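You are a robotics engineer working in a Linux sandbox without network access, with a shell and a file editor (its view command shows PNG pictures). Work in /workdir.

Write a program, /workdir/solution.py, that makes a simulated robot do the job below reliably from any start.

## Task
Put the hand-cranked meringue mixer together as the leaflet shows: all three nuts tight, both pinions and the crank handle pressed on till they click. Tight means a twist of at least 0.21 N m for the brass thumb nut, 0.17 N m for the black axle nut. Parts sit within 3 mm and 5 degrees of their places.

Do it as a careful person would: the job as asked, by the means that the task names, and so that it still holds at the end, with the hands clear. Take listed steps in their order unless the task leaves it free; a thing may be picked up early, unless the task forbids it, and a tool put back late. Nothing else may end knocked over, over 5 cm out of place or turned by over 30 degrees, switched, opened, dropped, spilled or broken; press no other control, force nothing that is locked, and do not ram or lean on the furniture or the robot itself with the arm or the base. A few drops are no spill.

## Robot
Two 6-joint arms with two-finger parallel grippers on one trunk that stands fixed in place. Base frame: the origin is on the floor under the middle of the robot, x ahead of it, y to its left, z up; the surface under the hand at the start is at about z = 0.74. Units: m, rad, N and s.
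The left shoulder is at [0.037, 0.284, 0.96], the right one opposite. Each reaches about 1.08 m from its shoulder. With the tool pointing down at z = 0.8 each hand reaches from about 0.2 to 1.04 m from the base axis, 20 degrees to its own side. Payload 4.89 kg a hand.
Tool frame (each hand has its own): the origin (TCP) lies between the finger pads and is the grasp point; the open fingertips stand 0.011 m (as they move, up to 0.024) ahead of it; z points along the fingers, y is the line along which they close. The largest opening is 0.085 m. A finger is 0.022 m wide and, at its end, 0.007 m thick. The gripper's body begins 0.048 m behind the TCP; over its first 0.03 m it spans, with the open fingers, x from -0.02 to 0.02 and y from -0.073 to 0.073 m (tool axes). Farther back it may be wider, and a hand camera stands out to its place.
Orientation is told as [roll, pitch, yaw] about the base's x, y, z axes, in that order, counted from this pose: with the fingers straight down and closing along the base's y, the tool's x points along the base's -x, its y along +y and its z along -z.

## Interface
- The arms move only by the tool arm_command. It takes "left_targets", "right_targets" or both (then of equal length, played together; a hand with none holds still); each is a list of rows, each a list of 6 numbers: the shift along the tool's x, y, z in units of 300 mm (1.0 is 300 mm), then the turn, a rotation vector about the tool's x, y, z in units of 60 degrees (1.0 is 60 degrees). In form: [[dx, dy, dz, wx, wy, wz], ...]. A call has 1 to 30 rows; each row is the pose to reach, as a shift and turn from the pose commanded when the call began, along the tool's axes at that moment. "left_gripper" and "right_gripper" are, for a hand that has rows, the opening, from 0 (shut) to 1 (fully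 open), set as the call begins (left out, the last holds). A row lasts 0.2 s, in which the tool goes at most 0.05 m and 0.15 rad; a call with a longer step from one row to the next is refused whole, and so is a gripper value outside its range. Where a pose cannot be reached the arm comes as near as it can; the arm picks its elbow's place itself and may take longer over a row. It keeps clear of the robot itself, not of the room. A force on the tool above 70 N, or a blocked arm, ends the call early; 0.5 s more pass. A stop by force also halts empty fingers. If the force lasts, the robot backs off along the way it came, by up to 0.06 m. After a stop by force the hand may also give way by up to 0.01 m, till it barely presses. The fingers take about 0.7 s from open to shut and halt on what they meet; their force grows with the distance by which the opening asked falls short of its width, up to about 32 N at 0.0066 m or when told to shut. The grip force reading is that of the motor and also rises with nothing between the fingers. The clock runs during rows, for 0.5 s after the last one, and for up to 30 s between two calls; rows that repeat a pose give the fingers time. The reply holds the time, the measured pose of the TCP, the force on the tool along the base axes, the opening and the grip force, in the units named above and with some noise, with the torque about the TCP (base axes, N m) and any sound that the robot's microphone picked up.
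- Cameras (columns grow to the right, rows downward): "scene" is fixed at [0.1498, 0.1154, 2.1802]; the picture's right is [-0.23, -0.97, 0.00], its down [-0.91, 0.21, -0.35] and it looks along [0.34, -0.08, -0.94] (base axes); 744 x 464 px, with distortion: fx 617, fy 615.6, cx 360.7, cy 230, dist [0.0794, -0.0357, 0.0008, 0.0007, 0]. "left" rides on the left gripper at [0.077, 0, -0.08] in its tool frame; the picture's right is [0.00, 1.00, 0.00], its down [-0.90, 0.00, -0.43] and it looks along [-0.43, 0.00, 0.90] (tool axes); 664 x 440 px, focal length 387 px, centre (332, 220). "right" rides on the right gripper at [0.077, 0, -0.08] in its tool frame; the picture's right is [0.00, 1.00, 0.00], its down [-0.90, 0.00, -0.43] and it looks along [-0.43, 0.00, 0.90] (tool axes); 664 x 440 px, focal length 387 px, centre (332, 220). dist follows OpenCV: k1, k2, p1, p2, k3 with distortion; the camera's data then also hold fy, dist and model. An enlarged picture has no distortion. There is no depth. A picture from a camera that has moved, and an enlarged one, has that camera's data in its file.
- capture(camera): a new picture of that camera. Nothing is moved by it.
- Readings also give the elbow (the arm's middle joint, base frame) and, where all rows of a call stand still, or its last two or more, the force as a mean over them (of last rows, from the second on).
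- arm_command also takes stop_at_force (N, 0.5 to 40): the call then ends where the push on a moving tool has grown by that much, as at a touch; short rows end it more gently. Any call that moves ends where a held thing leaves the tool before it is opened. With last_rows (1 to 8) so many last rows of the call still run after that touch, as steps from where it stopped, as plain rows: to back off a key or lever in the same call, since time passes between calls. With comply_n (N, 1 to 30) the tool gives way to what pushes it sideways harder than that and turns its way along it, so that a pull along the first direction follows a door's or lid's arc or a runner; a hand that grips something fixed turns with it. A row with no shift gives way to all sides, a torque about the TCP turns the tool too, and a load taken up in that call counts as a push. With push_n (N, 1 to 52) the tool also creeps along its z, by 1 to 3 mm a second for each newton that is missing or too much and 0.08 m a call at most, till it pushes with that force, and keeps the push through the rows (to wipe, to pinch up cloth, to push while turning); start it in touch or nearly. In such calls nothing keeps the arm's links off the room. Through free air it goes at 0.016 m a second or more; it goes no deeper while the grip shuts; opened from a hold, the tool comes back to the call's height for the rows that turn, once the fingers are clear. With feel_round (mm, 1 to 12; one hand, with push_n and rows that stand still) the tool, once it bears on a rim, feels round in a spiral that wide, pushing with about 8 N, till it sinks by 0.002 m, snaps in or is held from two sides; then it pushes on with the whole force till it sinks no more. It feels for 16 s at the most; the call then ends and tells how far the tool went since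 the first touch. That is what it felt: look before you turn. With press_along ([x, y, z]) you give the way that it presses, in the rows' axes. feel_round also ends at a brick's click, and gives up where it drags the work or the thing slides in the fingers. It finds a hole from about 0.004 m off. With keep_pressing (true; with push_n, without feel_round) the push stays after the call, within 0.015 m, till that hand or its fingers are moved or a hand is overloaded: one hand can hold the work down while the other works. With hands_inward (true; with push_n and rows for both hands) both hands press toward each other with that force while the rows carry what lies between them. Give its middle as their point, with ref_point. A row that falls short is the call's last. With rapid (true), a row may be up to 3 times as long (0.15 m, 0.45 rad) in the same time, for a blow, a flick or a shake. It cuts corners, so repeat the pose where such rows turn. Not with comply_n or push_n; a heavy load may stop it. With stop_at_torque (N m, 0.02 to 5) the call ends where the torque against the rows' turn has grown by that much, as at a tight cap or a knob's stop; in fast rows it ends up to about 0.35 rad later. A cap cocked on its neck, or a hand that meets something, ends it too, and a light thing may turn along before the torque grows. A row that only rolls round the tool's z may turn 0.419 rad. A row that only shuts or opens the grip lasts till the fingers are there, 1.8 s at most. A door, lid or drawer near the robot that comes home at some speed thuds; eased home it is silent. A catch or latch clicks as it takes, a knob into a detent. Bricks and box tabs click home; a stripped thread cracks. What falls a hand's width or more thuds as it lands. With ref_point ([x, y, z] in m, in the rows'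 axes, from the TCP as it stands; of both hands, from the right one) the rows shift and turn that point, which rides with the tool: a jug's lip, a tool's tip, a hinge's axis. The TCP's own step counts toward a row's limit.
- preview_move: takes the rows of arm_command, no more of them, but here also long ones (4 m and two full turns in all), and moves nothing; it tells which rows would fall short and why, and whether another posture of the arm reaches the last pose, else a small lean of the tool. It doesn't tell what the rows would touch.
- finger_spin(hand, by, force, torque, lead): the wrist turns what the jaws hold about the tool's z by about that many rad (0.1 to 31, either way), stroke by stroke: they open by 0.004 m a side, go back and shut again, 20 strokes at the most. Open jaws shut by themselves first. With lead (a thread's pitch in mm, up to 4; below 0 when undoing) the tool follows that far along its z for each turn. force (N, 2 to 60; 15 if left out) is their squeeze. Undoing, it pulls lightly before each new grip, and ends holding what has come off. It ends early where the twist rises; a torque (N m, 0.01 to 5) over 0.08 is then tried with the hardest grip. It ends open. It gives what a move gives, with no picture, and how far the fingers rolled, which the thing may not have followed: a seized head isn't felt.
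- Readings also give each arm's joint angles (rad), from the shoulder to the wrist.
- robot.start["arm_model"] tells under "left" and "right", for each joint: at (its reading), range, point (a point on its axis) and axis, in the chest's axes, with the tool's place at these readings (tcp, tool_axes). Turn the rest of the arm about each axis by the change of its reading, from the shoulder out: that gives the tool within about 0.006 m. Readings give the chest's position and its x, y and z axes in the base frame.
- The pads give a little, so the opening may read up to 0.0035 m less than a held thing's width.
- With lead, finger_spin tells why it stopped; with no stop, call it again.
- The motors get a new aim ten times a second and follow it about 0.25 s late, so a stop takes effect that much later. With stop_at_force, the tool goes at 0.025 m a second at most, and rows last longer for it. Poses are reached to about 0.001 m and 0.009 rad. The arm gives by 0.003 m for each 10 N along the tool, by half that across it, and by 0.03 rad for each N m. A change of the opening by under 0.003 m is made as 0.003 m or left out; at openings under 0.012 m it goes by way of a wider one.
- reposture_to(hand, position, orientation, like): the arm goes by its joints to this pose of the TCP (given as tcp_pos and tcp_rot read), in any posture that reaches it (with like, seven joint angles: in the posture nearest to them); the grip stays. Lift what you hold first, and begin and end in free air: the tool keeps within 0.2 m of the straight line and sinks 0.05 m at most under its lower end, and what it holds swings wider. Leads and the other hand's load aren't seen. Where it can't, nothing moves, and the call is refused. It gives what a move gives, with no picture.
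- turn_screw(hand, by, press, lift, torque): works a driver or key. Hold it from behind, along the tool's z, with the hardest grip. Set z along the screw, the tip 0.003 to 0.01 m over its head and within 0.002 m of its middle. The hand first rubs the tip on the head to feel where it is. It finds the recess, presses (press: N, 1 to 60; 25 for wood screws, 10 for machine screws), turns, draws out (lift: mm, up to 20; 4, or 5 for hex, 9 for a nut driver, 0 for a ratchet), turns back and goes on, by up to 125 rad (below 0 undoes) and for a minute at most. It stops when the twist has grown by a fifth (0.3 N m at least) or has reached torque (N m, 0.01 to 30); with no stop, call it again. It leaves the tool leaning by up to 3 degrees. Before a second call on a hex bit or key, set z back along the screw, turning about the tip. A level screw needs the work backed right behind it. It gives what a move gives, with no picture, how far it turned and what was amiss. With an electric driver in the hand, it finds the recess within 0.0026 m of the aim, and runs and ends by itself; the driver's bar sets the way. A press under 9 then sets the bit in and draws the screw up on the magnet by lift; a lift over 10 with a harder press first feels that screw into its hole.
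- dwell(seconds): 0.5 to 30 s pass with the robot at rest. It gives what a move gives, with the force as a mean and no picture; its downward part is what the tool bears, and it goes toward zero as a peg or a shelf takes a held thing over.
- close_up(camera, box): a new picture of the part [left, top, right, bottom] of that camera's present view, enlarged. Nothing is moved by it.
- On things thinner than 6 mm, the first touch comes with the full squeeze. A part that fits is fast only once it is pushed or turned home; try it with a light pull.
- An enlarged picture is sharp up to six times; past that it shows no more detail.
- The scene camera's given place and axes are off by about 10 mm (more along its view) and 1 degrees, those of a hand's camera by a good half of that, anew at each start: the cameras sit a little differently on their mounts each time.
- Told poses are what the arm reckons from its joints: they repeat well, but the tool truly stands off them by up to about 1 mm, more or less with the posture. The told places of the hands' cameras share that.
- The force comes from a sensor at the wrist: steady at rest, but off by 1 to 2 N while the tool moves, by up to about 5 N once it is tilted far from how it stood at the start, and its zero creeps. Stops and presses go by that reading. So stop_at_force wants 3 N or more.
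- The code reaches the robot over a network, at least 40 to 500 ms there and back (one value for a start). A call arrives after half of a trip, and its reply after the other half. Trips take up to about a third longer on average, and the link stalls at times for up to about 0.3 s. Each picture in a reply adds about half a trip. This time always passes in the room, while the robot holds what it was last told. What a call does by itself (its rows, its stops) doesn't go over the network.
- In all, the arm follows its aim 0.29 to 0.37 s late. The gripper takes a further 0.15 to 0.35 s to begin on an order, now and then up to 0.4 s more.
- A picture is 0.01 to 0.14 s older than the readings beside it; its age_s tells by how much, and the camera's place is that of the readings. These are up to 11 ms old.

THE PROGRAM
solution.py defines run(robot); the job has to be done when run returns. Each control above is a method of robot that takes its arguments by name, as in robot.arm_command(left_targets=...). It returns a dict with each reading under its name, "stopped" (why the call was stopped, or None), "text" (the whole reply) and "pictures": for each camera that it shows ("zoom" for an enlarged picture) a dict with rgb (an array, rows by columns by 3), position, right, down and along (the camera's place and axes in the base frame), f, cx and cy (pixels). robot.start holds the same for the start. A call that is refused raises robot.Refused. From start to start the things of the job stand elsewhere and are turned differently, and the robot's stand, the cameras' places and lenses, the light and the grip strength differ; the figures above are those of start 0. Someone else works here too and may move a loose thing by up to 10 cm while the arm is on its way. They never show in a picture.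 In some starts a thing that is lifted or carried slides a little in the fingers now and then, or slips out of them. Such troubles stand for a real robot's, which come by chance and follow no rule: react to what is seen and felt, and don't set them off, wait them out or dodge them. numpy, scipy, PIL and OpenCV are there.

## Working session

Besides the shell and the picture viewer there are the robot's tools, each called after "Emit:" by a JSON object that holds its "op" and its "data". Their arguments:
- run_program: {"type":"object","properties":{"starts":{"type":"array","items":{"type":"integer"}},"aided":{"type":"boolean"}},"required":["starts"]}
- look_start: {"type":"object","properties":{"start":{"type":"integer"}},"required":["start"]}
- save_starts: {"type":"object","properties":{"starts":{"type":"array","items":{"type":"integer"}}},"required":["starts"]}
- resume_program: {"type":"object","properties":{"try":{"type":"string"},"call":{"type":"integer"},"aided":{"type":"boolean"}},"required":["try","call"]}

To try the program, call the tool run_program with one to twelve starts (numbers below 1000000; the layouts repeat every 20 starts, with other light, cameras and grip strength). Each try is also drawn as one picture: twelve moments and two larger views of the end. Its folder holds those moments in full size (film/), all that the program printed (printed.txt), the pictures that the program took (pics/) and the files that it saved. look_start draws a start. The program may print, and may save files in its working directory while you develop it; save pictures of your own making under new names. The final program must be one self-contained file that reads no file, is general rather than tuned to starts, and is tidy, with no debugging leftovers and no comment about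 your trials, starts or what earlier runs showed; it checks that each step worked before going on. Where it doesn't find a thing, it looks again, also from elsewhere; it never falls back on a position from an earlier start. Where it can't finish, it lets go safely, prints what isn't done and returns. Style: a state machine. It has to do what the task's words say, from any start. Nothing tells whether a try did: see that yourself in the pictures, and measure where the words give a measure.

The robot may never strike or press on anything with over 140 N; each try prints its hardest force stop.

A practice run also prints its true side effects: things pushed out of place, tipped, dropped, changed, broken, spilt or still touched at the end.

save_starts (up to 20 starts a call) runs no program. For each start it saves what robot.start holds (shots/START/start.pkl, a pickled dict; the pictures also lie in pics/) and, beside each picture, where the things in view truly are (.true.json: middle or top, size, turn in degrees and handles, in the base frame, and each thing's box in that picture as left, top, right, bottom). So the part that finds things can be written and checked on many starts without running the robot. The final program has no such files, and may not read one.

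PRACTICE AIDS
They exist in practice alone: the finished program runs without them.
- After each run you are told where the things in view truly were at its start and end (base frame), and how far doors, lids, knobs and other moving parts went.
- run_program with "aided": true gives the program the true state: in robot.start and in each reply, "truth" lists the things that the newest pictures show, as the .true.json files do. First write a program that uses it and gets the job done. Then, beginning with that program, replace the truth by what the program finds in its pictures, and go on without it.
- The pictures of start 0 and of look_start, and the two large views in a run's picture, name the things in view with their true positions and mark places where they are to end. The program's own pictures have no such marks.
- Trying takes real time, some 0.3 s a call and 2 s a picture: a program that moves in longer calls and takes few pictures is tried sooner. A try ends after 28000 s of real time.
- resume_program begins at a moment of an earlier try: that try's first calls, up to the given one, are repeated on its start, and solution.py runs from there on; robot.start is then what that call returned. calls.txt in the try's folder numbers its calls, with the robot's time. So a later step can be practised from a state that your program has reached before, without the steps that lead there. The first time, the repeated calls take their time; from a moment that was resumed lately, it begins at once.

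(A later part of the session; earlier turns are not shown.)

```bash
cd /workdir && cat dev/s5_fit.py dev/s6_find.py
```

```text
# ---------------------------------------------------------------- fitting shapes to pictures

def fingertip(opening):
    """How far the fingertips stand ahead of the TCP."""
    return float(np.interp(opening, [0, 0.015, 0.03, 0.045, 0.065, 0.085],
                           [0.024, 0.0243, 0.0235, 0.0217, 0.0175, 0.011]))


def behind_fingers(view, points):
    """Which points the hand's own fingers hide from its camera."""
    eye = view.tool.inv(view.camera.p)
    sight = view.tool.inv(points) - eye
    tip, half = fingertip(view.opening), view.opening / 2
    hidden = np.zeros(len(points), bool)
    for width, inner, outer, front in ((0.012, -0.0005, 0.009, 0.001), (0.009, 0.004, 0.0145, -0.005),
                                       (0.021, -0.003, 0.03, -0.036)):
        for s in (1, -1):
            box = np.array([[-width, s * (half + inner), -0.1], [width, s * (half + outer), tip + front]])
            crossings = (box[:, None] - eye) / np.where(sight == 0, 1e-9, sight)
            hidden |= crossings.min(0).max(1) < np.minimum(crossings.max(0).min(1), 0.995)
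    return hidden


@dataclass
class Fit:
    """A shape's pose, with the shares of its edges and of its colour that the pictures bear out."""
    pose: Pose
    support: float
    count: int
    colour: float = 1.0

    @property
    def merit(self):
        return (self.support - 0.5) * np.sqrt(self.count)

    @property
    def sound(self):
        return self.support > 0.56 and self.support + 0.8 * self.colour > 0.8

    @property
    def likely(self):
        return self.sound or (self.support > 0.38 and self.colour > 0.7)

    @property
    def as_expected(self):
        """Good enough for a thing that was known to be there, which shade may have robbed of its colour."""
        return self.likely or self.support > 0.56


class Evidence:
    """One view made ready for edge fitting; mask tells how much each pixel looks like the part."""

    def __init__(self, view, mask=None, screens=()):
        self.view, self.screens = view, screens
        logs = np.log(view.rgb.astype(np.float32) + 12)
        colour = logs @ np.float32([[0.33, 1.3, 0.45], [0.33, -1.3, 0.45], [0.33, 0, -0.9]])
        self.layers = np.dstack([colour, np.zeros_like(logs[..., 0]) if mask is None else mask.astype(np.float32)])
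        self.masked, self.blurred = mask is not None, {}

    def visible(self, points):
        """Which points are in the picture, and behind neither the fingers nor a screen."""
        view = self.view
        seen = view.shows(view.project(points), 4) & ~behind_fingers(view, points)
        for screen in self.screens:
            local = screen.pose.inv(points[seen])
            rays = unit(screen.pose.inv(view.camera.p) - local)
            seen[seen] = ~screen.shape.blocks(local, rays, int(screen.shape.reach / (0.8 * MM)), 1)
        return seen

    def edges(self, shape, pose):
        """The shape's edges that this view can see, in the shape's own axes."""
        found = shape.edges(pose.inv(self.view.camera.p))
        seen = self.visible(pose(found[0]))
        return [column[seen] for column in found]

    def profiles(self, pixels, normals, stride, outline):
        """Edge strength at 25 stations across each edge."""
        blur = float(max(0.8, np.round(stride * 1.5) / 2))
        if blur not in self.blurred:
            self.blurred[blur] = cv2.GaussianBlur(self.layers, (0, 0), blur)
        stations = np.arange(-14, 15) * stride
        tangents = normals[:, ::-1] * (1, -1)
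        samples = 0
        for aside in (-2, 0, 2):
            at = (pixels + tangents * aside * blur)[:, None] + normals[:, None] * stations[:, None]
            samples = samples + cv2.remap(self.blurred[blur], at.astype(np.float32), None, cv2.INTER_LINEAR,
                                          borderMode=cv2.BORDER_REPLICATE) / 3
        change = samples[:, 4:] - samples[:, :-4] + samples[:, 3:-1] - samples[:, 1:-3]
        strength = norm(change[..., :3])
        strength = strength / (strength + 0.15)
        if self.masked:
            leaving = np.clip(0.3 - change[..., 3], 0.08, 1.3)
            strength *= np.where(outline[:, None], leaving, 1)
        return strength


def edge_offsets(evidence, edges, pose, span):
    """For each model edge the offset to the picture's edge, its strength, and its gradient by the pose."""
    view = evidence.view
    points, tangents, outward, outline = edges
    world = pose(points)
    pixels, scale = view.project(world), view.f / view.depth(world)
    across = unit(np.cross(tangents @ pose.R.T, world - view.camera.p))
    across *= np.sign(np.sum(across * (outward @ pose.R.T), 1))[:, None]
    normals = unit((across @ view.camera.R)[:, :2])
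    stride = max(0.6, float(np.median(scale)) * span / 12)
    strength = evidence.profiles(pixels, normals, stride, outline)
    stations = np.arange(-12, 13)
    peaks = np.zeros_like(strength)
    middle = strength[:, 1:-1]
    peaks[:, 1:-1] = middle * ((middle >= strength[:, :-2]) & (middle > strength[:, 2:]))
    best = np.clip(np.argmax(peaks * np.exp(-(stations / 11) ** 2), 1), 1, 23)
    a, b, c = (strength[np.arange(len(best)), best + k] for k in (-1, 0, 1))
    station = stations[best] + np.clip((a - c) / np.minimum(2 * (a + c - 2 * b), -1e-6), -0.5, 0.5)
    gradient = np.hstack([across, np.cross(world - pose.p, across)])
    return station * stride / scale, peaks[np.arange(len(best)), best], gradient, stride * 12 / np.median(scale)


def fit_shape(shape, pose, evidence, spans=(3, 2, 1.2, 0.7), prior=None):
    """Pulls a shape onto the edges in the pictures; prior is (pose, 6 x 6 information) or None."""
    for span in spans:
        edges = [e.edges(shape, pose) for e in evidence]
        if sum(len(e[0]) for e in edges) < 20:
            return Fit(pose, 0.0, 1)
        for _ in range(3):
            found = [edge_offsets(e, seen, pose, span * MM) for e, seen in zip(evidence, edges) if len(seen[0])]
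            offsets, strengths, gradients = (np.concatenate(c) for c in list(zip(*found))[:3])
            scale = max(f[3] for f in found) / 5
            damping = np.diag([1.0] * 3 + [shape.reach ** 2] * 3) * 0.02 / scale ** 2
            pull, spring, step = np.zeros(6), np.zeros((6, 6)), np.zeros(6)
            if prior is not None:
                spring = prior[1]
                pull = spring @ np.concatenate([prior[0].p - pose.p, rotvec(prior[0].R @ pose.R.T)])
            for loosen in (2.5, 1.6, 1, 1):
                weights = strengths / (1 + ((offsets - gradients @ step) / (scale * loosen)) ** 2) ** 2
                weighted = gradients.T * weights / (3 * scale) ** 2
                step = np.linalg.solve(weighted @ gradients + spring + damping, weighted @ offsets + pull)
            pose = pose.nudged(step)
    misses = (offsets - gradients @ step) / (scale * 1.6)
    return Fit(pose, float(np.mean(np.minimum(strengths / 0.4, 1) * np.exp(-misses ** 2))), len(misses))


def stiffness(shift, tilt, axes=np.eye(3), lever=np.zeros(3)):
    """The information matrix of a pose known to these spreads along the axes, about a point off its origin."""
    change = np.kron(np.eye(2), axes.T)
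    change[:3, 3:] = axes.T @ np.cross(np.eye(3), lever).T
    return change.T @ np.diag(1 / np.concatenate([np.ones(3) * shift, np.ones(3) * tilt]) ** 2) @ change


# ---------------------------------------------------------------- finding things by their colour

ANY = (-9, 9)
# Log colours against the table's wood: brightness, red over green, green over blue, and redness beyond wood's.
COLOURS = {
    "teal": (ANY, (-9, -0.42), (-0.58, 9), ANY),
    "blue": (ANY, (-9, -0.35), (-9, -0.58), ANY),
    "red": (ANY, (0.36, 9), (-9, 0.15), ANY),
    "brass": (ANY, (-0.2, 0.2), (0.33, 9), ANY),
    "copper": (ANY, (0.07, 9), (-0.06, 9), ANY),
    "brown": ((-9, 0.1), (-0.05, 0.3), (-9, 0.15), (0.06, 9)),
    "black": ((-9, -0.3), (-0.38, -0.09), (-0.55, -0.12), ANY),
    "pale": ((-0.25, 9), (-0.36, -0.17), (-0.5, -0.24), ANY),
    "steel": (ANY, (-0.38, -0.1), (-0.55, -0.22), ANY),
    "wood": ((-0.6, 0.4), (-0.06, 0.06), (-0.1, 0.1), ANY),
    "pine": ((0.05, 9), (-0.23, -0.1), (-0.24, -0.07), ANY),
}
COLOUR_OF = {"stand": "teal", "bridge": "teal", "bowl": "copper", "ring": "black", "gear": "red", "beater": "pale",
             "handle": "brown", "thumb nut": "brass", "pinion": "blue", "cap nut": "black", "spacer": "pale",
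             "washer": "pale"}
CELL = 3 * MM
BOARD = 9 * MM


def tones(rgb):
    red, green, blue = np.moveaxis(np.log(cv2.GaussianBlur(rgb.astype(np.float32), (0, 0), 0.9) + 4), -1, 0)
    return np.stack([(red + green + blue) / 3, red - green, green - blue], -1)


def table_tone(views):
    """The commonest colour in pictures of the work place, which is the table's."""
    seen = np.concatenate([tones(view.rgb)[::4, ::4].reshape(-1, 3) for view in views])
    counts, us, vs = np.histogram2d(seen[:, 1], seen[:, 2], [np.arange(0.18, 0.7, 0.02), np.arange(0.2, 0.9, 0.02)])
    i, j = np.unravel_index(cv2.GaussianBlur(counts, (0, 0), 1).argmax(), counts.shape)
    return np.median(seen[(np.abs(seen[:, 1] - us[i]) < 0.07) & (np.abs(seen[:, 2] - vs[j]) < 0.09)], 0)


def sample(picture, pixels):
    """The picture's values at the pixels, zero outside it."""
    at = np.clip(pixels, -9, 9999).astype(np.float32)
    return cv2.remap(picture, at.reshape(-1, *at.shape[-2:]), None, cv2.INTER_LINEAR).reshape(at.shape[:-1])


class Sight:
    """A view sorted into colours; open marks where it shows the table top with none of the covers before it."""

    def __init__(self, view, table, covers=()):
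        self.view, self.masks = view, {}
        light, u, v = np.moveaxis(tones(view.rgb) - np.float32(table), -1, 0)
        self.tones = light, u, v, u - 0.7 * v
        grid = np.stack(np.meshgrid(*(np.arange(2, n, 4) for n in view.size)), -1)
        hidden = behind_fingers(view, view.camera.p + view.rays(grid).reshape(-1, 3)).reshape(grid.shape[:2])
        hidden = cv2.dilate(cv2.resize(hidden.astype(np.uint8), view.size.tolist()), np.ones((9, 9), np.uint8))
        self.free = 1 - hidden.astype(np.float32)
        self.open = np.zeros_like(self.free)
        top = cv2.erode(np.uint8(self.mask("wood") + self.mask("pine") > 0.5), np.ones((9, 9), np.uint8))
        if top.any():
            cv2.fillConvexPoly(self.open, cv2.convexHull(cv2.findNonZero(top)), 1)
        self.open *= self.free
        for cover in covers:
            ahead = cover.points[view.depth(cover.points) > 0.03]
            if len(ahead) > 2:
                cv2.fillConvexPoly(self.open, cv2.convexHull(view.project(ahead).astype(np.int32)), 0)

    def mask(self, colour):
        if colour not in self.masks:
            within = [np.clip(np.minimum(tone - low, high - tone) / 0.04 + 0.5, 0, 1)
                      for tone, (low, high) in zip(self.tones, COLOURS[colour])]
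            self.masks[colour] = np.prod(within, 0) * self.free
        return self.masks[colour]


@dataclass(eq=False)
class Thing:
    """Something in the work place; margin is how far it may be from where it is thought to be."""
    kind: str
    shape: Shape
    pose: Pose
    margin: float = 0.0

    @property
    def points(self):
        return self.pose(self.shape.skin)

    @property
    def heart(self):
        return self.pose(self.shape.heart)


def find_leaflet(points, table):
    """The leaflet as a tent: the slanted plane through most of the features above the table."""
    points = points[(points[:, 2] > table + 0.025) & (points[:, 2] < table + 0.4)]
    picks = points[np.random.default_rng(0).integers(len(points), size=(300, 3))]
    normals = unit(np.cross(picks[:, 1] - picks[:, 0], picks[:, 2] - picks[:, 0]))
    near = np.abs(normals @ points.T - np.sum(normals * picks[:, 0], 1)[:, None]) < 4 * MM
    sheet = points[near[np.argmax(near.sum(1) * (np.abs(np.abs(normals[:, 2]) - 0.5) < 0.4))]]
    normal = np.linalg.svd(sheet - sheet.mean(0), full_matrices=False)[2][2]
    back = level(heading(-normal * np.sign(normal[2])))
    across, run = np.cross(back, Z), abs(normal[2]) / norm(normal[:2])
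    left, right = np.percentile(sheet @ across, [0.3, 99.7]) + (-0.025, 0.025)
    height = np.percentile(sheet[:, 2], 99.9) + 0.03 - table
    foot = np.mean(sheet @ back - (sheet[:, 2] - table) * run)
    tent = np.array([(0, 0), (height * run + 0.03, 0), (height * run, height)]) / MM
    return Thing("leaflet", Shape(Prism(tent, 0, (right - left) / MM, spacing=8), spacing=8),
                 Pose(back * foot + across * left + Z * table, np.column_stack([back, Z, across])))


def level_grid(low, high, height, cell=CELL):
    plane = np.moveaxis(np.mgrid[low[0]:high[0]:cell, low[1]:high[1]:cell], 0, -1)
    return np.dstack([plane, np.full(plane.shape[:2], height)])


def plan_view(sights, colour, grid):
    """How much each point of a level grid looks like the colour, over all the views that see it."""
    total, weight = np.zeros(grid.shape[:2], np.float32), np.full(grid.shape[:2], 1.0, np.float32)
    for sight in sights:
        pixels, depth = sight.view.project(grid), np.maximum(sight.view.depth(grid), 0.1)
        trust = sample(sight.open, pixels) / depth ** 3
        total += sample(sight.mask(colour), pixels) * trust
        weight += trust
    return total / weight


def resting_turns(kind):
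    """The ways a thing may rest, as lists of rotations that put its colour at one height."""
    shape = SHAPES[kind]
    spins = np.arange(0, shape.period, 0.1) if kind in ("stand", "bridge") else [0]
    ways = [[turn(Z * spin) for spin in spins]]
    if kind in ("handle", "beater"):
        ways.append([turn(Z * spin) @ turn(Y * np.pi / 2) for spin in np.arange(16) * np.pi / 8])
    return ways


def footprint(points):
    """A filter that rewards colour under the points and faults it just around them."""
    half = int(np.abs(points[:, :2]).max() / CELL) + 6
    inside = np.zeros((2 * half + 1,) * 2, np.uint8)
    inside[tuple(np.round(points[:, :2] * 0.96 / CELL + half).astype(int).T)] = 1
    inside = cv2.morphologyEx(inside, cv2.MORPH_CLOSE, np.ones((3, 3), np.uint8))
    near, far = (cv2.dilate(inside, cv2.getStructuringElement(cv2.MORPH_ELLIPSE, (n, n))) for n in (3, 9))
    return np.float32(inside / inside.sum() - (far - near) / (far - near).sum())


def spot(kind, sights, ground, low, high):
    """Rough poses of whatever looks like this kind between two corners, best first, with their scores."""
    shape, found = SHAPES[kind], []
    bare = sum(plan_view(sights, colour, level_grid(low, high, ground)) for colour in ("wood", "pine", "teal", "copper"))
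    on_table = np.clip(cv2.blur(bare, (max(21, int(3.5 * shape.paint_reach / CELL)),) * 2) * 4 - 1, 0, 1)
    for turns in resting_turns(kind):
        height = ground - ((shape.corners - shape.heart) @ turns[0][2]).min()
        grid = level_grid(low, high, height)
        picture = plan_view(sights, COLOUR_OF[kind], grid)
        scores = np.array([cv2.filter2D(picture, -1, footprint((shape.paint - shape.heart) @ R.T),
                                        borderType=cv2.BORDER_CONSTANT) for R in turns])
        best = scores.max(0) * on_table
        for i, j in np.argwhere((best > 0.12) & (best >= cv2.dilate(best, np.ones((7, 7), np.uint8)))):
            R = turns[scores[:, i, j].argmax()]
            found.append((float(best[i, j]), Pose(grid[i, j] - R @ shape.heart, R)))
    kept = []
    for score, pose in sorted(found, key=lambda f: -f[0]):
        if all(norm((pose(shape.heart) - other(shape.heart))[:2]) > shape.paint_reach for _, other in kept):
            kept.append((score, pose))
    return kept


def directions(count):
    """Evenly spread directions, from straight up to straight down."""
    up = np.linspace(1, -1, count)
    return np.array([level(2.39996 * k) * np.sqrt(1 - z * z) + Z * z for k, z in enumerate(up)])


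def trial_poses(kind, guess, sights):
    """The few poses near a guess whose silhouettes match the part's colour best."""
    shape, heart = SHAPES[kind], guess(SHAPES[kind].heart)
    if shape.paint_reach < 0.04:
        turns = [swing(Z, axis) for axis in directions(120)]
    else:
        turns = [guess.R] + [turn(level(k * np.pi / 4) * tilt) @ guess.R for k in range(8) for tilt in (0.12, 0.24)]
    cell, half, slack = max(1.2 * MM, shape.paint_reach / 24), 30, 9
    shifts = np.mgrid[-6:7, -6:7, -6:7].reshape(3, -1).T * cell
    scores = np.zeros((len(turns), len(shifts)))
    for sight in sights:
        view = sight.view
        centre, zoom = view.project(heart), cell * view.f / max(view.depth(heart), 0.05)
        grid = np.moveaxis(np.mgrid[-half - slack:half + slack + 1, -half - slack:half + slack + 1], 0, -1)[..., ::-1]
        gain = cv2.blur(sight.mask(COLOUR_OF[kind]) - 0.4 * sight.free, (int(zoom) | 1,) * 2)
        patch = sample(gain, centre + grid * zoom)
        lookup = (view.project(heart + shifts)[None] - centre) / zoom + slack
        for k, R in enumerate(turns):
            cells = np.round((view.project(heart + (shape.paint - shape.heart) @ R.T) - centre) / zoom).astype(int)
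            figure = np.zeros((2 * half + 1,) * 2, np.float32)
            figure[tuple(np.clip(cells + half, 0, 2 * half).T[::-1])] = 1
            figure = cv2.blur(cv2.morphologyEx(figure, cv2.MORPH_CLOSE, np.ones((3, 3))), (3, 3)) ** 2
            scores[k] += sample(cv2.matchTemplate(patch, figure, cv2.TM_CCORR), lookup)[0]
    poses = []
    for k in np.argsort(-scores.max(1)):
        if all(angle_between(turns[k][:, 2], pose.axis) > (0.5 if len(turns) > 20 else 0.1) for pose in poses):
            poses.append(Pose(heart + shifts[scores[k].argmax()] - turns[k] @ shape.heart, turns[k]))
    return poses[:5]


def turned_to_pin(pose, sights):
    """The gear's pose, turned about its axis till the crank pin's top is on bare steel."""
    top = lift(circle(2 * MM, 8, (CRANK * MM, 0)), SHAPES["gear"].height)
    poses = [pose.spun(a) for a in np.arange(0, 2 * np.pi, 0.015)]
    points = np.array([p(top) for p in poses])
    steel = sum(sample(cv2.blur(s.mask("steel"), (5, 5)), s.view.project(points)) for s in sights).mean(1)
    return poses[int(np.argmax(steel))]


def best_spin(shape, pose, evidence, spans=(2, 1.2, 0.7), spring=None):
    """The best fit over the phases of a shape's teeth or lobes."""
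    spins = np.arange(3) * shape.period / 3 if 0 < shape.period < 1 else [0]
    return max((fit_shape(shape, start, evidence, spans, None if spring is None else (start, spring))
                for start in map(pose.spun, spins)), key=lambda fit: fit.support)


def with_colour(fit, kind, sights, evidence):
    """The fit, with the share of the part's visible paint that has the right colour."""
    paint = SHAPES[kind].paint
    points = fit.pose(paint[np.random.default_rng(0).integers(len(paint), size=500)])
    shares = np.concatenate([sample(sight.mask(COLOUR_OF[kind]), sight.view.project(points)[None])[0][seen]
                             for sight, seen in zip(sights, (e.visible(points) for e in evidence))])
    fit.colour = float(shares.mean()) if len(shares) else 0.0
    return fit


def refit(kind, pose, sight, screens, spring):
    """The pose of a thing that should be close to the given one, from a single view; the gear may have gone round."""
    evidence = [Evidence(sight.view, None, screens)]
    fit = best_spin(SHAPES[kind], pose, evidence, (3, 2, 1.2, 0.7), spring)
    if kind == "gear":
        turned = best_spin(SHAPES[kind], turned_to_pin(fit.pose, [sight]), evidence, (2, 1.2, 0.7), spring)
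        fit = turned if turned.support > fit.support + 0.02 else fit
    return with_colour(fit, kind, [sight], evidence)


def fit_in_hand(kind, pose, sight):
    """The pose of a part between the pads, where it may have slid or swivelled."""
    shape, tool, evidence = SHAPES[kind], sight.view.tool, [Evidence(sight.view)]
    pads, closing = tool(Z * (fingertip(sight.view.opening) - 0.008)), tool.R[:, 1]

    def fitted(start):
        axes = np.column_stack([unit(np.cross(closing, start.axis)), closing, start.axis])
        spin = 0.03 if kind == "bridge" else 0.2
        spring = stiffness((0.003, 0.0015, 0.003), (0.04, 0.12, spin), axes, pads - start.p)
        return with_colour(best_spin(shape, start, evidence, (3, 2, 1.2, 0.7), spring), kind, [sight], evidence)

    best = fitted(pose)
    if best.support < 0.7:
        turns = [turn(closing * swivel) for swivel in (0, -0.15, 0.15, -0.4, 0.4)]
        starts = [Pose(pads + R @ (pose.p - pads) - Z * drop, R @ pose.R) for R in turns for drop in (0, 0.003, 0.007)]
        slid = max(map(fitted, starts), key=lambda fit: fit.support - 0.3 * angle_between(fit.pose.axis, pose.axis))
        best = slid if slid.support > best.support + 0.1 + 0.3 * angle_between(slid.pose.axis, pose.axis) else best
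    if kind.endswith("nut"):
        body = shape.solids[0]
        flipped = fitted(best.pose @ Pose(Z * (body.low + body.high), turn(X * np.pi)))
        best = flipped if flipped.support > best.support + 0.08 else best
    return best


def bore_merit(pose, sights):
    """For the blind nut: whether a dark bore shows where this pose has its underside face a camera."""
    merit = 0.0
    for sight in sights:
        if unit(pose.p - sight.view.camera.p) @ pose.axis > 0.5:
            rings = np.array([pose(lift(circle(radius * MM, 12), 0)) for radius in (2, 7.5)])
            bore, face = np.median(sample(sight.tones[0], sight.view.project(rings)), 1)
            merit += 6 * np.clip(face - bore - 0.2, -0.2, 0.3)
    return merit


def identify(kind, guess, sights, screens=(), polish=2):
    """The pose of a part near a rough guess, however it lies."""
    shape = SHAPES[kind]
    coloured = [Evidence(s.view, s.mask(COLOUR_OF[kind]), screens) for s in sights]
    plain = [Evidence(s.view, None, screens) for s in sights]

    def refined(pose):
        pose = fit_shape(shape, pose, coloured, (6, 4, 3) if shape.paint_reach > 0.04 else (3, 2)).pose
        return best_spin(shape, turned_to_pin(pose, sights) if kind == "gear" else pose, plain)

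    def merit(fit):
        return fit.merit + (bore_merit(fit.pose, sights) if kind == "cap nut" else 0)

    best = max(map(refined, [guess] + trial_poses(kind, guess, sights)), key=merit)
    for _ in range(polish):
        if 0.5 < best.support < 0.85:
            heart = best.pose(shape.heart)
            turns = [turn(level(k * np.pi / 3) * 0.25) @ best.pose.R for k in range(6)]
            best = max([best] + [refined(Pose(heart - R @ shape.heart, R)) for R in turns], key=merit)
    if kind.endswith("nut"):
        body = shape.solids[0]
        flipped = best_spin(shape, best.pose @ Pose(Z * (body.low + body.high), turn(X * np.pi)), plain)
        best = max(best, flipped, key=merit)
    return with_colour(best, kind, sights, plain)


def recognise(kind, guess, sights, screens=(), polish=2):
    """The fit of this kind near the guess, or None where the other of spacer and washer fits better."""
    fit = identify(kind, guess, sights, screens, polish)
    rival = {"spacer": "washer", "washer": "spacer"}.get(kind)
    if fit.likely and rival:
        start = Pose(fit.pose(SHAPES[kind].heart) - SHAPES[rival].heart)
        if identify(rival, start, sights, screens, 0).merit > fit.merit:
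            return None
    return fit


def best_sights(sights, points, count):
    """The views that show most of the points, and from nearest."""
    def worth(sight):
        return np.sum(sample(sight.open, sight.view.project(points)[None]) / sight.view.depth(points).clip(0.1) ** 2)
    return sorted(sights, key=worth, reverse=True)[:count]
```

```bash
cd /workdir && sed -n 1,17p runs/015_start53/log.txt | cut -c1-300; sed -n 52,75p runs/015_start53/log.txt | cut -c1-260; echo; for r in runs/015_* runs/014_*; do echo $r; awk '/SEAT bowl/,/FIND bridge/' $r/log.txt | grep -v 'ADVANCE\|FIND bridge\|SEAT' | sed 's/stopped in row.*as much//' | cut -c1-170; done
```

```text
[0s #0] SURVEY ring (0) left
    table 0.7394 [[0.2, -0.75], [1.09, 0.68]] [[-0.2, -0.3, -0.2], [-0.1, -0.1, 0.3]] stand [657.8, -60.3, 739.4] -4.2 [('bridge', [779.3, 235.6]), ('bowl', [647.6, 296.3]), ('ring', [646.2, 156.4]), ('gear', [595.3, -501.7]), ('beater', [833.2, -165.6]), ('beater', [734.7, -237.4]), ('handle', [814
[70s #40] FIND ring (0) right
    o001_find_ring s=0.82 c=0.84 n=550 at=[646.7, 156.2, 758.9] tilt=0 d=[0.5, -0.2, 1.1]
    grasp left pitch=0 lean=0 yaw=-15 h=[11.7, 4.0] o=0.0235 cpu=8
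[113s #46] PICK ring (0) left
    o003_ref_ring s=0.86 c=0.82 n=222 d=[0.0, -0.4, -0.3] r=[0.0, -0.4, -0.0]
    #51 arm_command {'stop_at_force': 5} p=[635.2, 111.1, 783.1] F=[-0.2, -0.4, 0.3] o=0.0232  
    o004_hand_ring s=0.84 c=0.79 n=173 d=[-0.5, -0.6, 0.1] r=[-0.2, -0.4, 0.4] heart=[-0.0, 45.6, 24.3] pitch=0.5 o=0.0096
[138s #54] CARRY ring (0) left
    o005_hand_ring s=0.87 c=0.70 n=173 d=[-0.4, -0.6, 0.2] r=[-0.1, -0.4, 0.4] heart=[0.0, 45.6, 24.4] pitch=0.5 o=0.0096
    o006_ref_stand s=0.58 c=0.86 n=205 d=[1.6, 0.3, 0.1] r=[0.0, -0.0, 1.0]
[148s #58] SEAT ring (0) left
    #61 arm_command {'stop_at_force': 4} p=[677.2, -102.2, 790.1] F=[0.3, -0.7, 0.9] o=0.0096 stopped in row 5 (left hand): the force on the tool changed by as much  load=[0.3, -0.4, 2.1]
[158s #63] CHECK ring (0) left
    o007_ref_ring s=0.88 c=0.65 n=223 d=[0.2, -0.4, 2.2] r=[0.1, 0.1, -0.0]
[158s #64] ADVANCE ring (0) left
[287s #105] CHECK bowl (1) left
    o018_ref_bowl s=0.52 c=0.87 n=119 d=[0.3, 0.1, -0.3] r=[0.4, 2.2, 0.1]
[287s #106] FIND bowl (1) left
    o019_find_bowl s=0.86 c=0.81 n=558 at=[655.8, -49.7, 810.3] tilt=15 d=[-3.7, 9.9, 10.9]
    grasp left pitch=0 lean=15 yaw=-52 h=[67.0, 10.0] o=0.018000000000000002 cpu=1
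[295s #111] PICK bowl (1) left
    o021_ref_bowl s=0.95 c=0.82 n=161 d=[-0.5, -0.3, -0.3] r=[0.1, -0.1, -0.0]
    #117 arm_command {'stop_at_force': 5} p=[706.9, -23.3, 855.7] F=[0.3, -1.0, 0.3] o=0.0176  
    o022_hand_bowl s=0.85 c=0.79 n=73 d=[-1.4, 0.7, 0.5] r=[0.0, -0.6, -0.9] heart=[-1.2, -59.4, 44.0] pitch=0.4 o=0.004
[313s #120] CARRY bowl (1) left
    o023_hand_bowl s=0.85 c=0.78 n=73 d=[-1.4, 0.7, 0.4] r=[-0.1, -0.7, -0.9] heart=[-1.1, -59.5, 43.8] pitch=0.5 o=0.004
    o024_ref_stand s=0.54 c=0.72 n=121 d=[0.1, -0.0, -0.0] r=[-0.0, -0.0, -0.0]
[318s #123] SEAT bowl (1) left
    #126 arm_command {'stop_at_force': 4} p=[636.1, -4.8, 851.1] F=[0.0, 0.1, -1.7] o=0.004 stopped in row 4 (left hand): the force on the tool changed by as much  load=[0.3, -0.4, 8.7]
    #127 arm_command {'stop_at_force': 7} p=[636.1, -3.8, 843.6] F=[0.1, 0.3, -0.3] o=0.004 stopped in row 7 (left hand): the force on the tool changed by as much  load=[1.3, -0.2, 2.1]
[330s #129] CHECK bowl (1) left
    o025_ref_bowl s=0.76 c=0.82 n=174 d=[-0.2, 0.4, 0.5] r=[-1.3, 0.3, 0.1]
[330s #130] ADVANCE bowl (1) left
[330s #130] FIND bridge (2) left
    o026_find_bridge s=0.90 c=0.83 n=1343 at=[779.5, 235.2, 787.4] tilt=0 d=[0.2, -0.4, 0.4]
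    grasp left pitch=0 lean=0 yaw=2 h=[4.4, 3.6] o=0.023 cpu=1
[340s #135] PICK bridge (2) left
    o028_ref_bridge s=0.93 c=0.83 n=587 d=[0.4, -0.1, 0.0] r=[-0.0, -0.2, 0.0]
    #141 arm_command {'stop_at_force': 5} p=[779.2, 234.8, 783.4] F=[0.1, -0.6, 0.4] o=0.0232  

runs/015_start43
    #84 arm_command {'stop_at_force': 4} p=[588.4, -77.9, 851.4] F=[-0.6, -0.3, -0.5] o=0.0044   load=[0.4, 0.1, 2.3]
[229s #86] CHECK bowl (1) left
    o014_ref_bowl s=0.57 c=0.64 n=209 d=[0.2, -0.1, -0.5] r=[-0.1, 0.7, 0.0]
runs/015_start44
    #89 arm_command {'stop_at_force': 4} p=[533.5, -70.2, 850.2] F=[0.6, -0.3, 1.4] o=0.0048   load=[0.2, -0.6, 0.9]
[213s #91] CHECK bowl (1) left
    o016_ref_bowl s=0.53 c=0.59 n=211 d=[-0.1, 0.5, 0.1] r=[0.5, -0.9, -0.1]
[213s #92] FIND bowl (1) left
    o017_find_bowl s=0.81 c=0.70 n=562 at=[555.7, -15.0, 805.1] tilt=8 d=[-1.2, -0.6, 5.4]
    grasp left pitch=0 lean=8 yaw=28 h=[67.0, 10.0] o=0.018000000000000002 cpu=3
[220s #97] PICK bowl (1) left
    o019_ref_bowl s=0.93 c=0.81 n=213 d=[0.5, 0.1, -0.1] r=[0.1, -0.1, -0.0]
    #102 arm_command {'stop_at_force': 5} p=[533.9, 40.0, 849.3] F=[-0.6, -0.1, 0.7] o=0.0179  
    o020_hand_bowl s=0.80 c=0.77 n=115 d=[-0.9, 1.3, 4.1] r=[-0.9, -0.5, -0.2] heart=[-0.3, -58.8, 46.9] pitch=0.8 o=0.0045
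[238s #105] CARRY bowl (1) left
    o021_hand_bowl s=0.89 c=0.73 n=112 d=[0.1, 0.7, -0.4] r=[-0.8, -0.1, 0.1] heart=[-0.2, -58.1, 46.5] pitch=0.9 o=0.0045
    o022_ref_stand s=0.86 c=0.80 n=224 d=[-1.2, 0.4, 0.1] r=[0.0, 0.0, -0.2]
    #112 arm_command {'stop_at_force': 4} p=[579.7, 41.7, 844.3] F=[-0.3, -0.2, -0.9] o=0.0045   load=[0.6, 0.6, 0.4]
[255s #114] CHECK bowl (1) left
    o023_ref_bowl s=0.96 c=0.79 n=215 d=[0.5, 0.8, 0.5] r=[-0.2, 0.2, -0.0]
runs/015_start46
    #165 arm_command {'stop_at_force': 4} p=[591.4, 22.3, 851.4] F=[1.1, 0.3, -2.3] o=0.004   load=[0.1, 1.1, 2.9]
[407s #168] CHECK bowl (1) left
    o023_ref_bowl s=0.82 c=0.82 n=209 d=[1.2, 0.1, -1.0] r=[-0.1, -0.6, -0.1]
runs/015_start53
    #85 arm_command {'stop_at_force': 4} p=[638.2, -5.2, 847.4] F=[0.8, -1.7, -2.5] o=0.0048   load=[1.7, -0.9, 4.9]
    #86 arm_command {'stop_at_force': 7} p=[637.3, -4.3, 845.7] F=[0.7, -1.0, -1.3] o=0.0048   load=[1.3, -0.8, 3.8]
    o014_hand_bowl s=0.81 c=0.72 n=74 d=[-1.2, 0.8, 0.3] r=[-0.3, -0.8, -0.7] heart=[-0.7, -59.2, 43.6] pitch=0.8 o=0.0048
    #88 arm_command {'push_n': 9, 'feel_round': 3} p=[635.8, -3.2, 844.1] F=[-2.1, -3.9, 7.0] o=0.0048   load=[0.7, -0.1, 3.1]
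       ['the left tool went since the first touch: [-0.0015, 0.0011, -0.0012]']
    #89 arm_command {'stop_at_force': 6} p=[636.2, -3.2, 844.1] F=[-0.1, -3.4, -1.6] o=0.0048   load=[1.5, 0.2, 3.0]
    #90 arm_command {'stop_at_force': 9} p=[636.1, -3.4, 844.1] F=[0.3, -1.8, -0.5] o=0.0048   load=[1.8, 0.0, 3.1]
    #91 arm_command {'push_n': 9, 'feel_round': 5} p=[637.8, -7.4, 843.3] F=[-3.1, -0.4, 8.2] o=0.0044   load=[4.1, -4.3, 2.7]
       ['the left tool went since the first touch: [0.0017, -0.0039, -0.0007]']
    #92 arm_command {'stop_at_force': 6} p=[637.9, -7.5, 843.4] F=[-0.2, -0.4, 0.6] o=0.0044   load=[4.3, -4.2, 2.7]
  !! Trouble the bowl sticks 3 mm above its seat
[247s #92] RECOVER bowl (1) left
Trying again: the bowl sticks 3 mm above its seat.
[250s #93] CARRY bowl (1) left
    o015_hand_bowl s=0.78 c=0.78 n=74 d=[-1.3, 0.2, 0.0] r=[-0.1, -1.0, -0.8] heart=[-0.8, -59.8, 43.4] pitch=1.0 o=0.0048
    o016_ref_stand s=0.56 c=0.72 n=114 d=[-0.1, -0.1, -0.0] r=[0.0, -0.0, -0.0]
    #99 arm_command {'stop_at_force': 4} p=[636.5, -4.0, 849.2] F=[0.1, -0.4, -1.1] o=0.0044   load=[0.1, 0.8, 6.5]
    #100 arm_command {'stop_at_force': 7} p=[636.4, -4.1, 845.5] F=[0.2, -0.6, -3.1] o=0.0044   load=[-0.2, 0.8, 2.6]
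    o017_hand_bowl s=0.69 c=0.73 n=77 d=[3.9, -0.5, 0.2] r=[-0.4, 7.9, 0.1] heart=[4.5, -60.5, 43.5] pitch=-7.8 o=0.0044
    #102 arm_command {'push_n': 9, 'feel_round': 3} p=[632.3, 4.1, 835.6] F=[-1.0, 1.4, 3.6] o=0.0044   load=[-11.5, 0.8, -3.8]
       ['the left tool went since the first touch: [-0.0042, 0.008, -0.0074]']
    #103 arm_command {'stop_at_force': 6} p=[631.9, 4.3, 836.0] F=[-2.1, 1.5, 2.2] o=0.0044   load=[-11.9, 1.0, -3.4]
[287s #105] CHECK bowl (1) left
    o018_ref_bowl s=0.52 c=0.87 n=119 d=[0.3, 0.1, -0.3] r=[0.4, 2.2, 0.1]
[287s #106] FIND bowl (1) left
    o019_find_bowl s=0.86 c=0.81 n=558 at=[655.8, -49.7, 810.3] tilt=15 d=[-3.7, 9.9, 10.9]
    grasp left pitch=0 lean=15 yaw=-52 h=[67.0, 10.0] o=0.018000000000000002 cpu=1
[295s #111] PICK bowl (1) left
    o021_ref_bowl s=0.95 c=0.82 n=161 d=[-0.5, -0.3, -0.3] r=[0.1, -0.1, -0.0]
    #117 arm_command {'stop_at_force': 5} p=[706.9, -23.3, 855.7] F=[0.3, -1.0, 0.3] o=0.0176  
    o022_hand_bowl s=0.85 c=0.79 n=73 d=[-1.4, 0.7, 0.5] r=[0.0, -0.6, -0.9] heart=[-1.2, -59.4, 44.0] pitch=0.4 o=0.004
[313s #120] CARRY bowl (1) left
    o023_hand_bowl s=0.85 c=0.78 n=73 d=[-1.4, 0.7, 0.4] r=[-0.1, -0.7, -0.9] heart=[-1.1, -59.5, 43.8] pitch=0.5 o=0.004
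    o024_ref_stand s=0.54 c=0.72 n=121 d=[0.1, -0.0, -0.0] r=[-0.0, -0.0, -0.0]
    #126 arm_command {'stop_at_force': 4} p=[636.1, -4.8, 851.1] F=[0.0, 0.1, -1.7] o=0.004   load=[0.3, -0.4, 8.7]
    #127 arm_command {'stop_at_force': 7} p=[636.1, -3.8, 843.6] F=[0.1, 0.3, -0.3] o=0.004   load=[1.3, -0.2, 2.1]
[330s #129] CHECK bowl (1) left
    o025_ref_bowl s=0.76 c=0.82 n=174 d=[-0.2, 0.4, 0.5] r=[-1.3, 0.3, 0.1]
runs/015_start58
    #87 arm_command {'stop_at_force': 4} p=[628.3, 33.4, 851.3] F=[0.2, 0.6, -1.2] o=0.0043   load=[0.0, -0.8, 7.2]
    #88 arm_command {'stop_at_force': 7} p=[628.6, 33.7, 846.9] F=[0.4, 0.6, -0.8] o=0.0043   load=[0.4, -0.9, 3.1]
    o014_hand_bowl s=0.79 c=0.68 n=101 d=[-1.8, 1.2, 1.9] r=[-0.4, -1.3, -0.9] heart=[-0.4, -58.7, 44.9] pitch=1.0 o=0.0043
[206s #91] CHECK bowl (1) left
    o015_ref_bowl s=0.89 c=0.80 n=209 d=[0.2, 0.9, -0.6] r=[-0.7, 0.0, -0.1]
runs/015_start60
    #86 arm_command {'stop_at_force': 4} p=[634.3, 76.7, 845.7] F=[-0.3, -0.1, -1.2] o=0.0037   load=[0.2, -0.5, -1.2]
[227s #88] CHECK bowl (1) left
    o014_ref_bowl s=0.88 c=0.77 n=211 d=[0.9, 0.7, -0.4] r=[-0.4, 0.3, -0.1]
runs/015_start89
    #84 arm_command {'stop_at_force': 4} p=[633.6, -14.4, 849.3] F=[0.1, 0.3, -2.0] o=0.0048   load=[-0.2, 0.4, 6.0]
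    #85 arm_command {'stop_at_force': 7} p=[633.5, -15.0, 845.0] F=[-0.1, 0.7, -1.1] o=0.0048   load=[0.1, 0.8, 2.3]
[247s #87] CHECK bowl (1) left
    o014_ref_bowl s=0.94 c=0.82 n=208 d=[0.5, -1.2, 0.6] r=[0.5, 0.2, 0.0]
runs/014_start41
    #86 arm_command {'stop_at_force': 4} p=[591.8, -123.8, 849.3] F=[0.3, 1.1, -1.0] o=0.005   load=[-0.1, 0.4, 0.5]
[206s #88] CHECK bowl (1) left
    o014_ref_bowl s=0.74 c=0.49 n=211 d=[-0.1, 0.2, -1.6] r=[-0.1, -1.2, -0.0]
runs/014_start52
    #88 arm_command {'stop_at_force': 4} p=[537.8, -75.2, 849.6] F=[-0.1, 0.0, -1.8] o=0.0048   load=[-0.0, 0.4, 6.3]
    #89 arm_command {'stop_at_force': 7} p=[537.0, -75.2, 845.3] F=[0.2, -0.1, -0.6] o=0.0048   load=[-0.2, 1.2, 2.7]
    o016_hand_bowl s=0.80 c=0.64 n=77 d=[-0.7, -0.6, 0.2] r=[-0.3, -0.8, 0.3] heart=[-0.7, 59.3, 43.8] pitch=0.7 o=0.0048
    #91 arm_command {'push_n': 9, 'feel_round': 3} p=[534.9, -75.9, 842.9] F=[1.4, -2.4, 6.4] o=0.0048   load=[-1.1, 1.7, 1.6]
       ['the left tool went since the first touch: [-0.002, 0.0001, -0.0016]']
    #92 arm_command {'stop_at_force': 6} p=[535.8, -75.5, 843.2] F=[0.1, 0.1, -0.4] o=0.0048   load=[-1.1, 2.4, 1.9]
[239s #94] CHECK bowl (1) left
    o017_ref_bowl s=0.67 c=0.75 n=206 d=[-0.7, 0.1, -0.8] r=[1.2, -0.6, -0.2]
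runs/014_start54
    #84 arm_command {'stop_at_force': 4} p=[599.4, -73.8, 843.2] F=[-0.4, -0.4, -1.0] o=0.0043   load=[-0.2, -0.2, -0.7]
[218s #86] CHECK bowl (1) left
    o014_ref_bowl s=0.92 c=0.78 n=214 d=[-0.2, -0.7, 0.1] r=[0.2, 0.0, -0.0]
runs/014_start56
    #85 arm_command {'stop_at_force': 4} p=[580.5, -27.1, 851.2] F=[-1.9, 0.9, 3.5] o=0.0041   load=[-0.8, -0.9, 1.9]
[214s #87] CHECK bowl (1) left
    o014_ref_bowl s=0.52 c=0.61 n=212 d=[-0.3, -0.1, -1.9] r=[-1.1, -0.4, 0.1]
[214s #88] FIND bowl (1) left
    o015_find_bowl s=0.89 c=0.73 n=552 at=[602.9, 26.1, 806.9] tilt=11 d=[-2.4, -3.1, 6.9]
    grasp left pitch=0 lean=11 yaw=67 h=[67.0, 10.0] o=0.018000000000000002 cpu=1
[221s #93] PICK bowl (1) left
    o017_ref_bowl s=0.94 c=0.73 n=213 d=[-0.3, 0.1, -0.0] r=[0.0, 0.1, -0.0]
    #99 arm_command {'stop_at_force': 5} p=[661.2, 10.8, 849.1] F=[-1.2, 0.7, 1.0] o=0.0183  
    o018_hand_bowl s=0.77 c=0.67 n=113 d=[-1.6, 0.3, 4.9] r=[-0.4, -0.1, 0.6] heart=[-1.1, 60.4, 48.3] pitch=0.4 o=0.0035
[239s #102] CARRY bowl (1) left
    o019_hand_bowl s=0.76 c=0.68 n=114 d=[-0.0, 0.2, 0.5] r=[-0.0, 0.1, 0.0] heart=[-1.1, 60.6, 48.9] pitch=0.3 o=0.0035
    o020_ref_stand s=0.59 c=0.86 n=165 d=[-0.0, -0.0, -0.1] r=[-0.0, -0.0, 0.0]
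    #109 arm_command {'stop_at_force': 4} p=[581.9, -25.0, 848.8] F=[0.5, 1.5, -2.1] o=0.0035   load=[1.2, 1.1, 0.0]
[260s #111] CHECK bowl (1) left
    o021_ref_bowl s=0.75 c=0.71 n=215 d=[-0.3, -0.6, -1.6] r=[1.4, -0.1, 0.0]
runs/014_start57
    #86 arm_command {'stop_at_force': 4} p=[580.1, 148.8, 848.6] F=[0.0, 0.3, -1.8] o=0.0049   load=[0.1, -0.6, 4.7]
    #87 arm_command {'stop_at_force': 7} p=[580.9, 149.1, 845.1] F=[-0.2, -0.5, -1.1] o=0.0049   load=[0.6, -1.1, 1.9]
[200s #89] CHECK bowl (1) left
    o014_ref_bowl s=0.94 c=0.80 n=207 d=[0.8, 0.7, -0.4] r=[-0.4, 0.2, -0.1]
runs/014_start62
    #86 arm_command {'stop_at_force': 4} p=[632.2, -174.7, 846.3] F=[0.2, 0.4, -1.3] o=0.0036   load=[0.1, 1.5, -1.0]
[196s #88] CHECK bowl (1) left
    o014_ref_bowl s=0.79 c=0.75 n=211 d=[0.1, -0.5, -0.2] r=[-0.6, -0.6, 0.1]
runs/014_start69
    #85 arm_command {'stop_at_force': 4} p=[586.8, 95.0, 848.4] F=[2.4, -3.1, -1.9] o=0.0044   load=[1.0, -0.9, 0.3]
[216s #87] CHECK bowl (1) left
    o014_ref_bowl s=0.89 c=0.76 n=213 d=[0.8, 0.6, -1.6] r=[-0.1, 0.2, 0.0]
```

```bash
cd /workdir && cat dev/ov.py; python3 dev/ov.py 015_start53:11,12,13,14,17,18
```

```text
import sys,glob,cv2,numpy as np
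fs=[]
for a in sys.argv[1:]:
    r,ns=a.split(':'); d=glob.glob(f'/workdir/runs/{r}')[-1]
    for n in ns.split(','): fs+=glob.glob(f'{d}/o{int(n):03d}_*.jpg') if n.isdigit() else glob.glob(f'{d}/{n}')
ims=[]
for f in fs:
    im=cv2.imread(f); im=cv2.resize(im,(498,330),interpolation=cv2.INTER_AREA); cv2.putText(im,f.split('/runs/')[1][4:-4],(4,16),0,.5,(0,255,255),1); ims.append(im)
c=3 if len(ims)>4 or len(ims)==3 else 2
while len(ims)%c: ims.append(np.zeros_like(ims[0]))
cv2.imwrite('/workdir/v/a.png',np.vstack([np.hstack(ims[i:i+c]) for i in range(0,len(ims),c)]))
```

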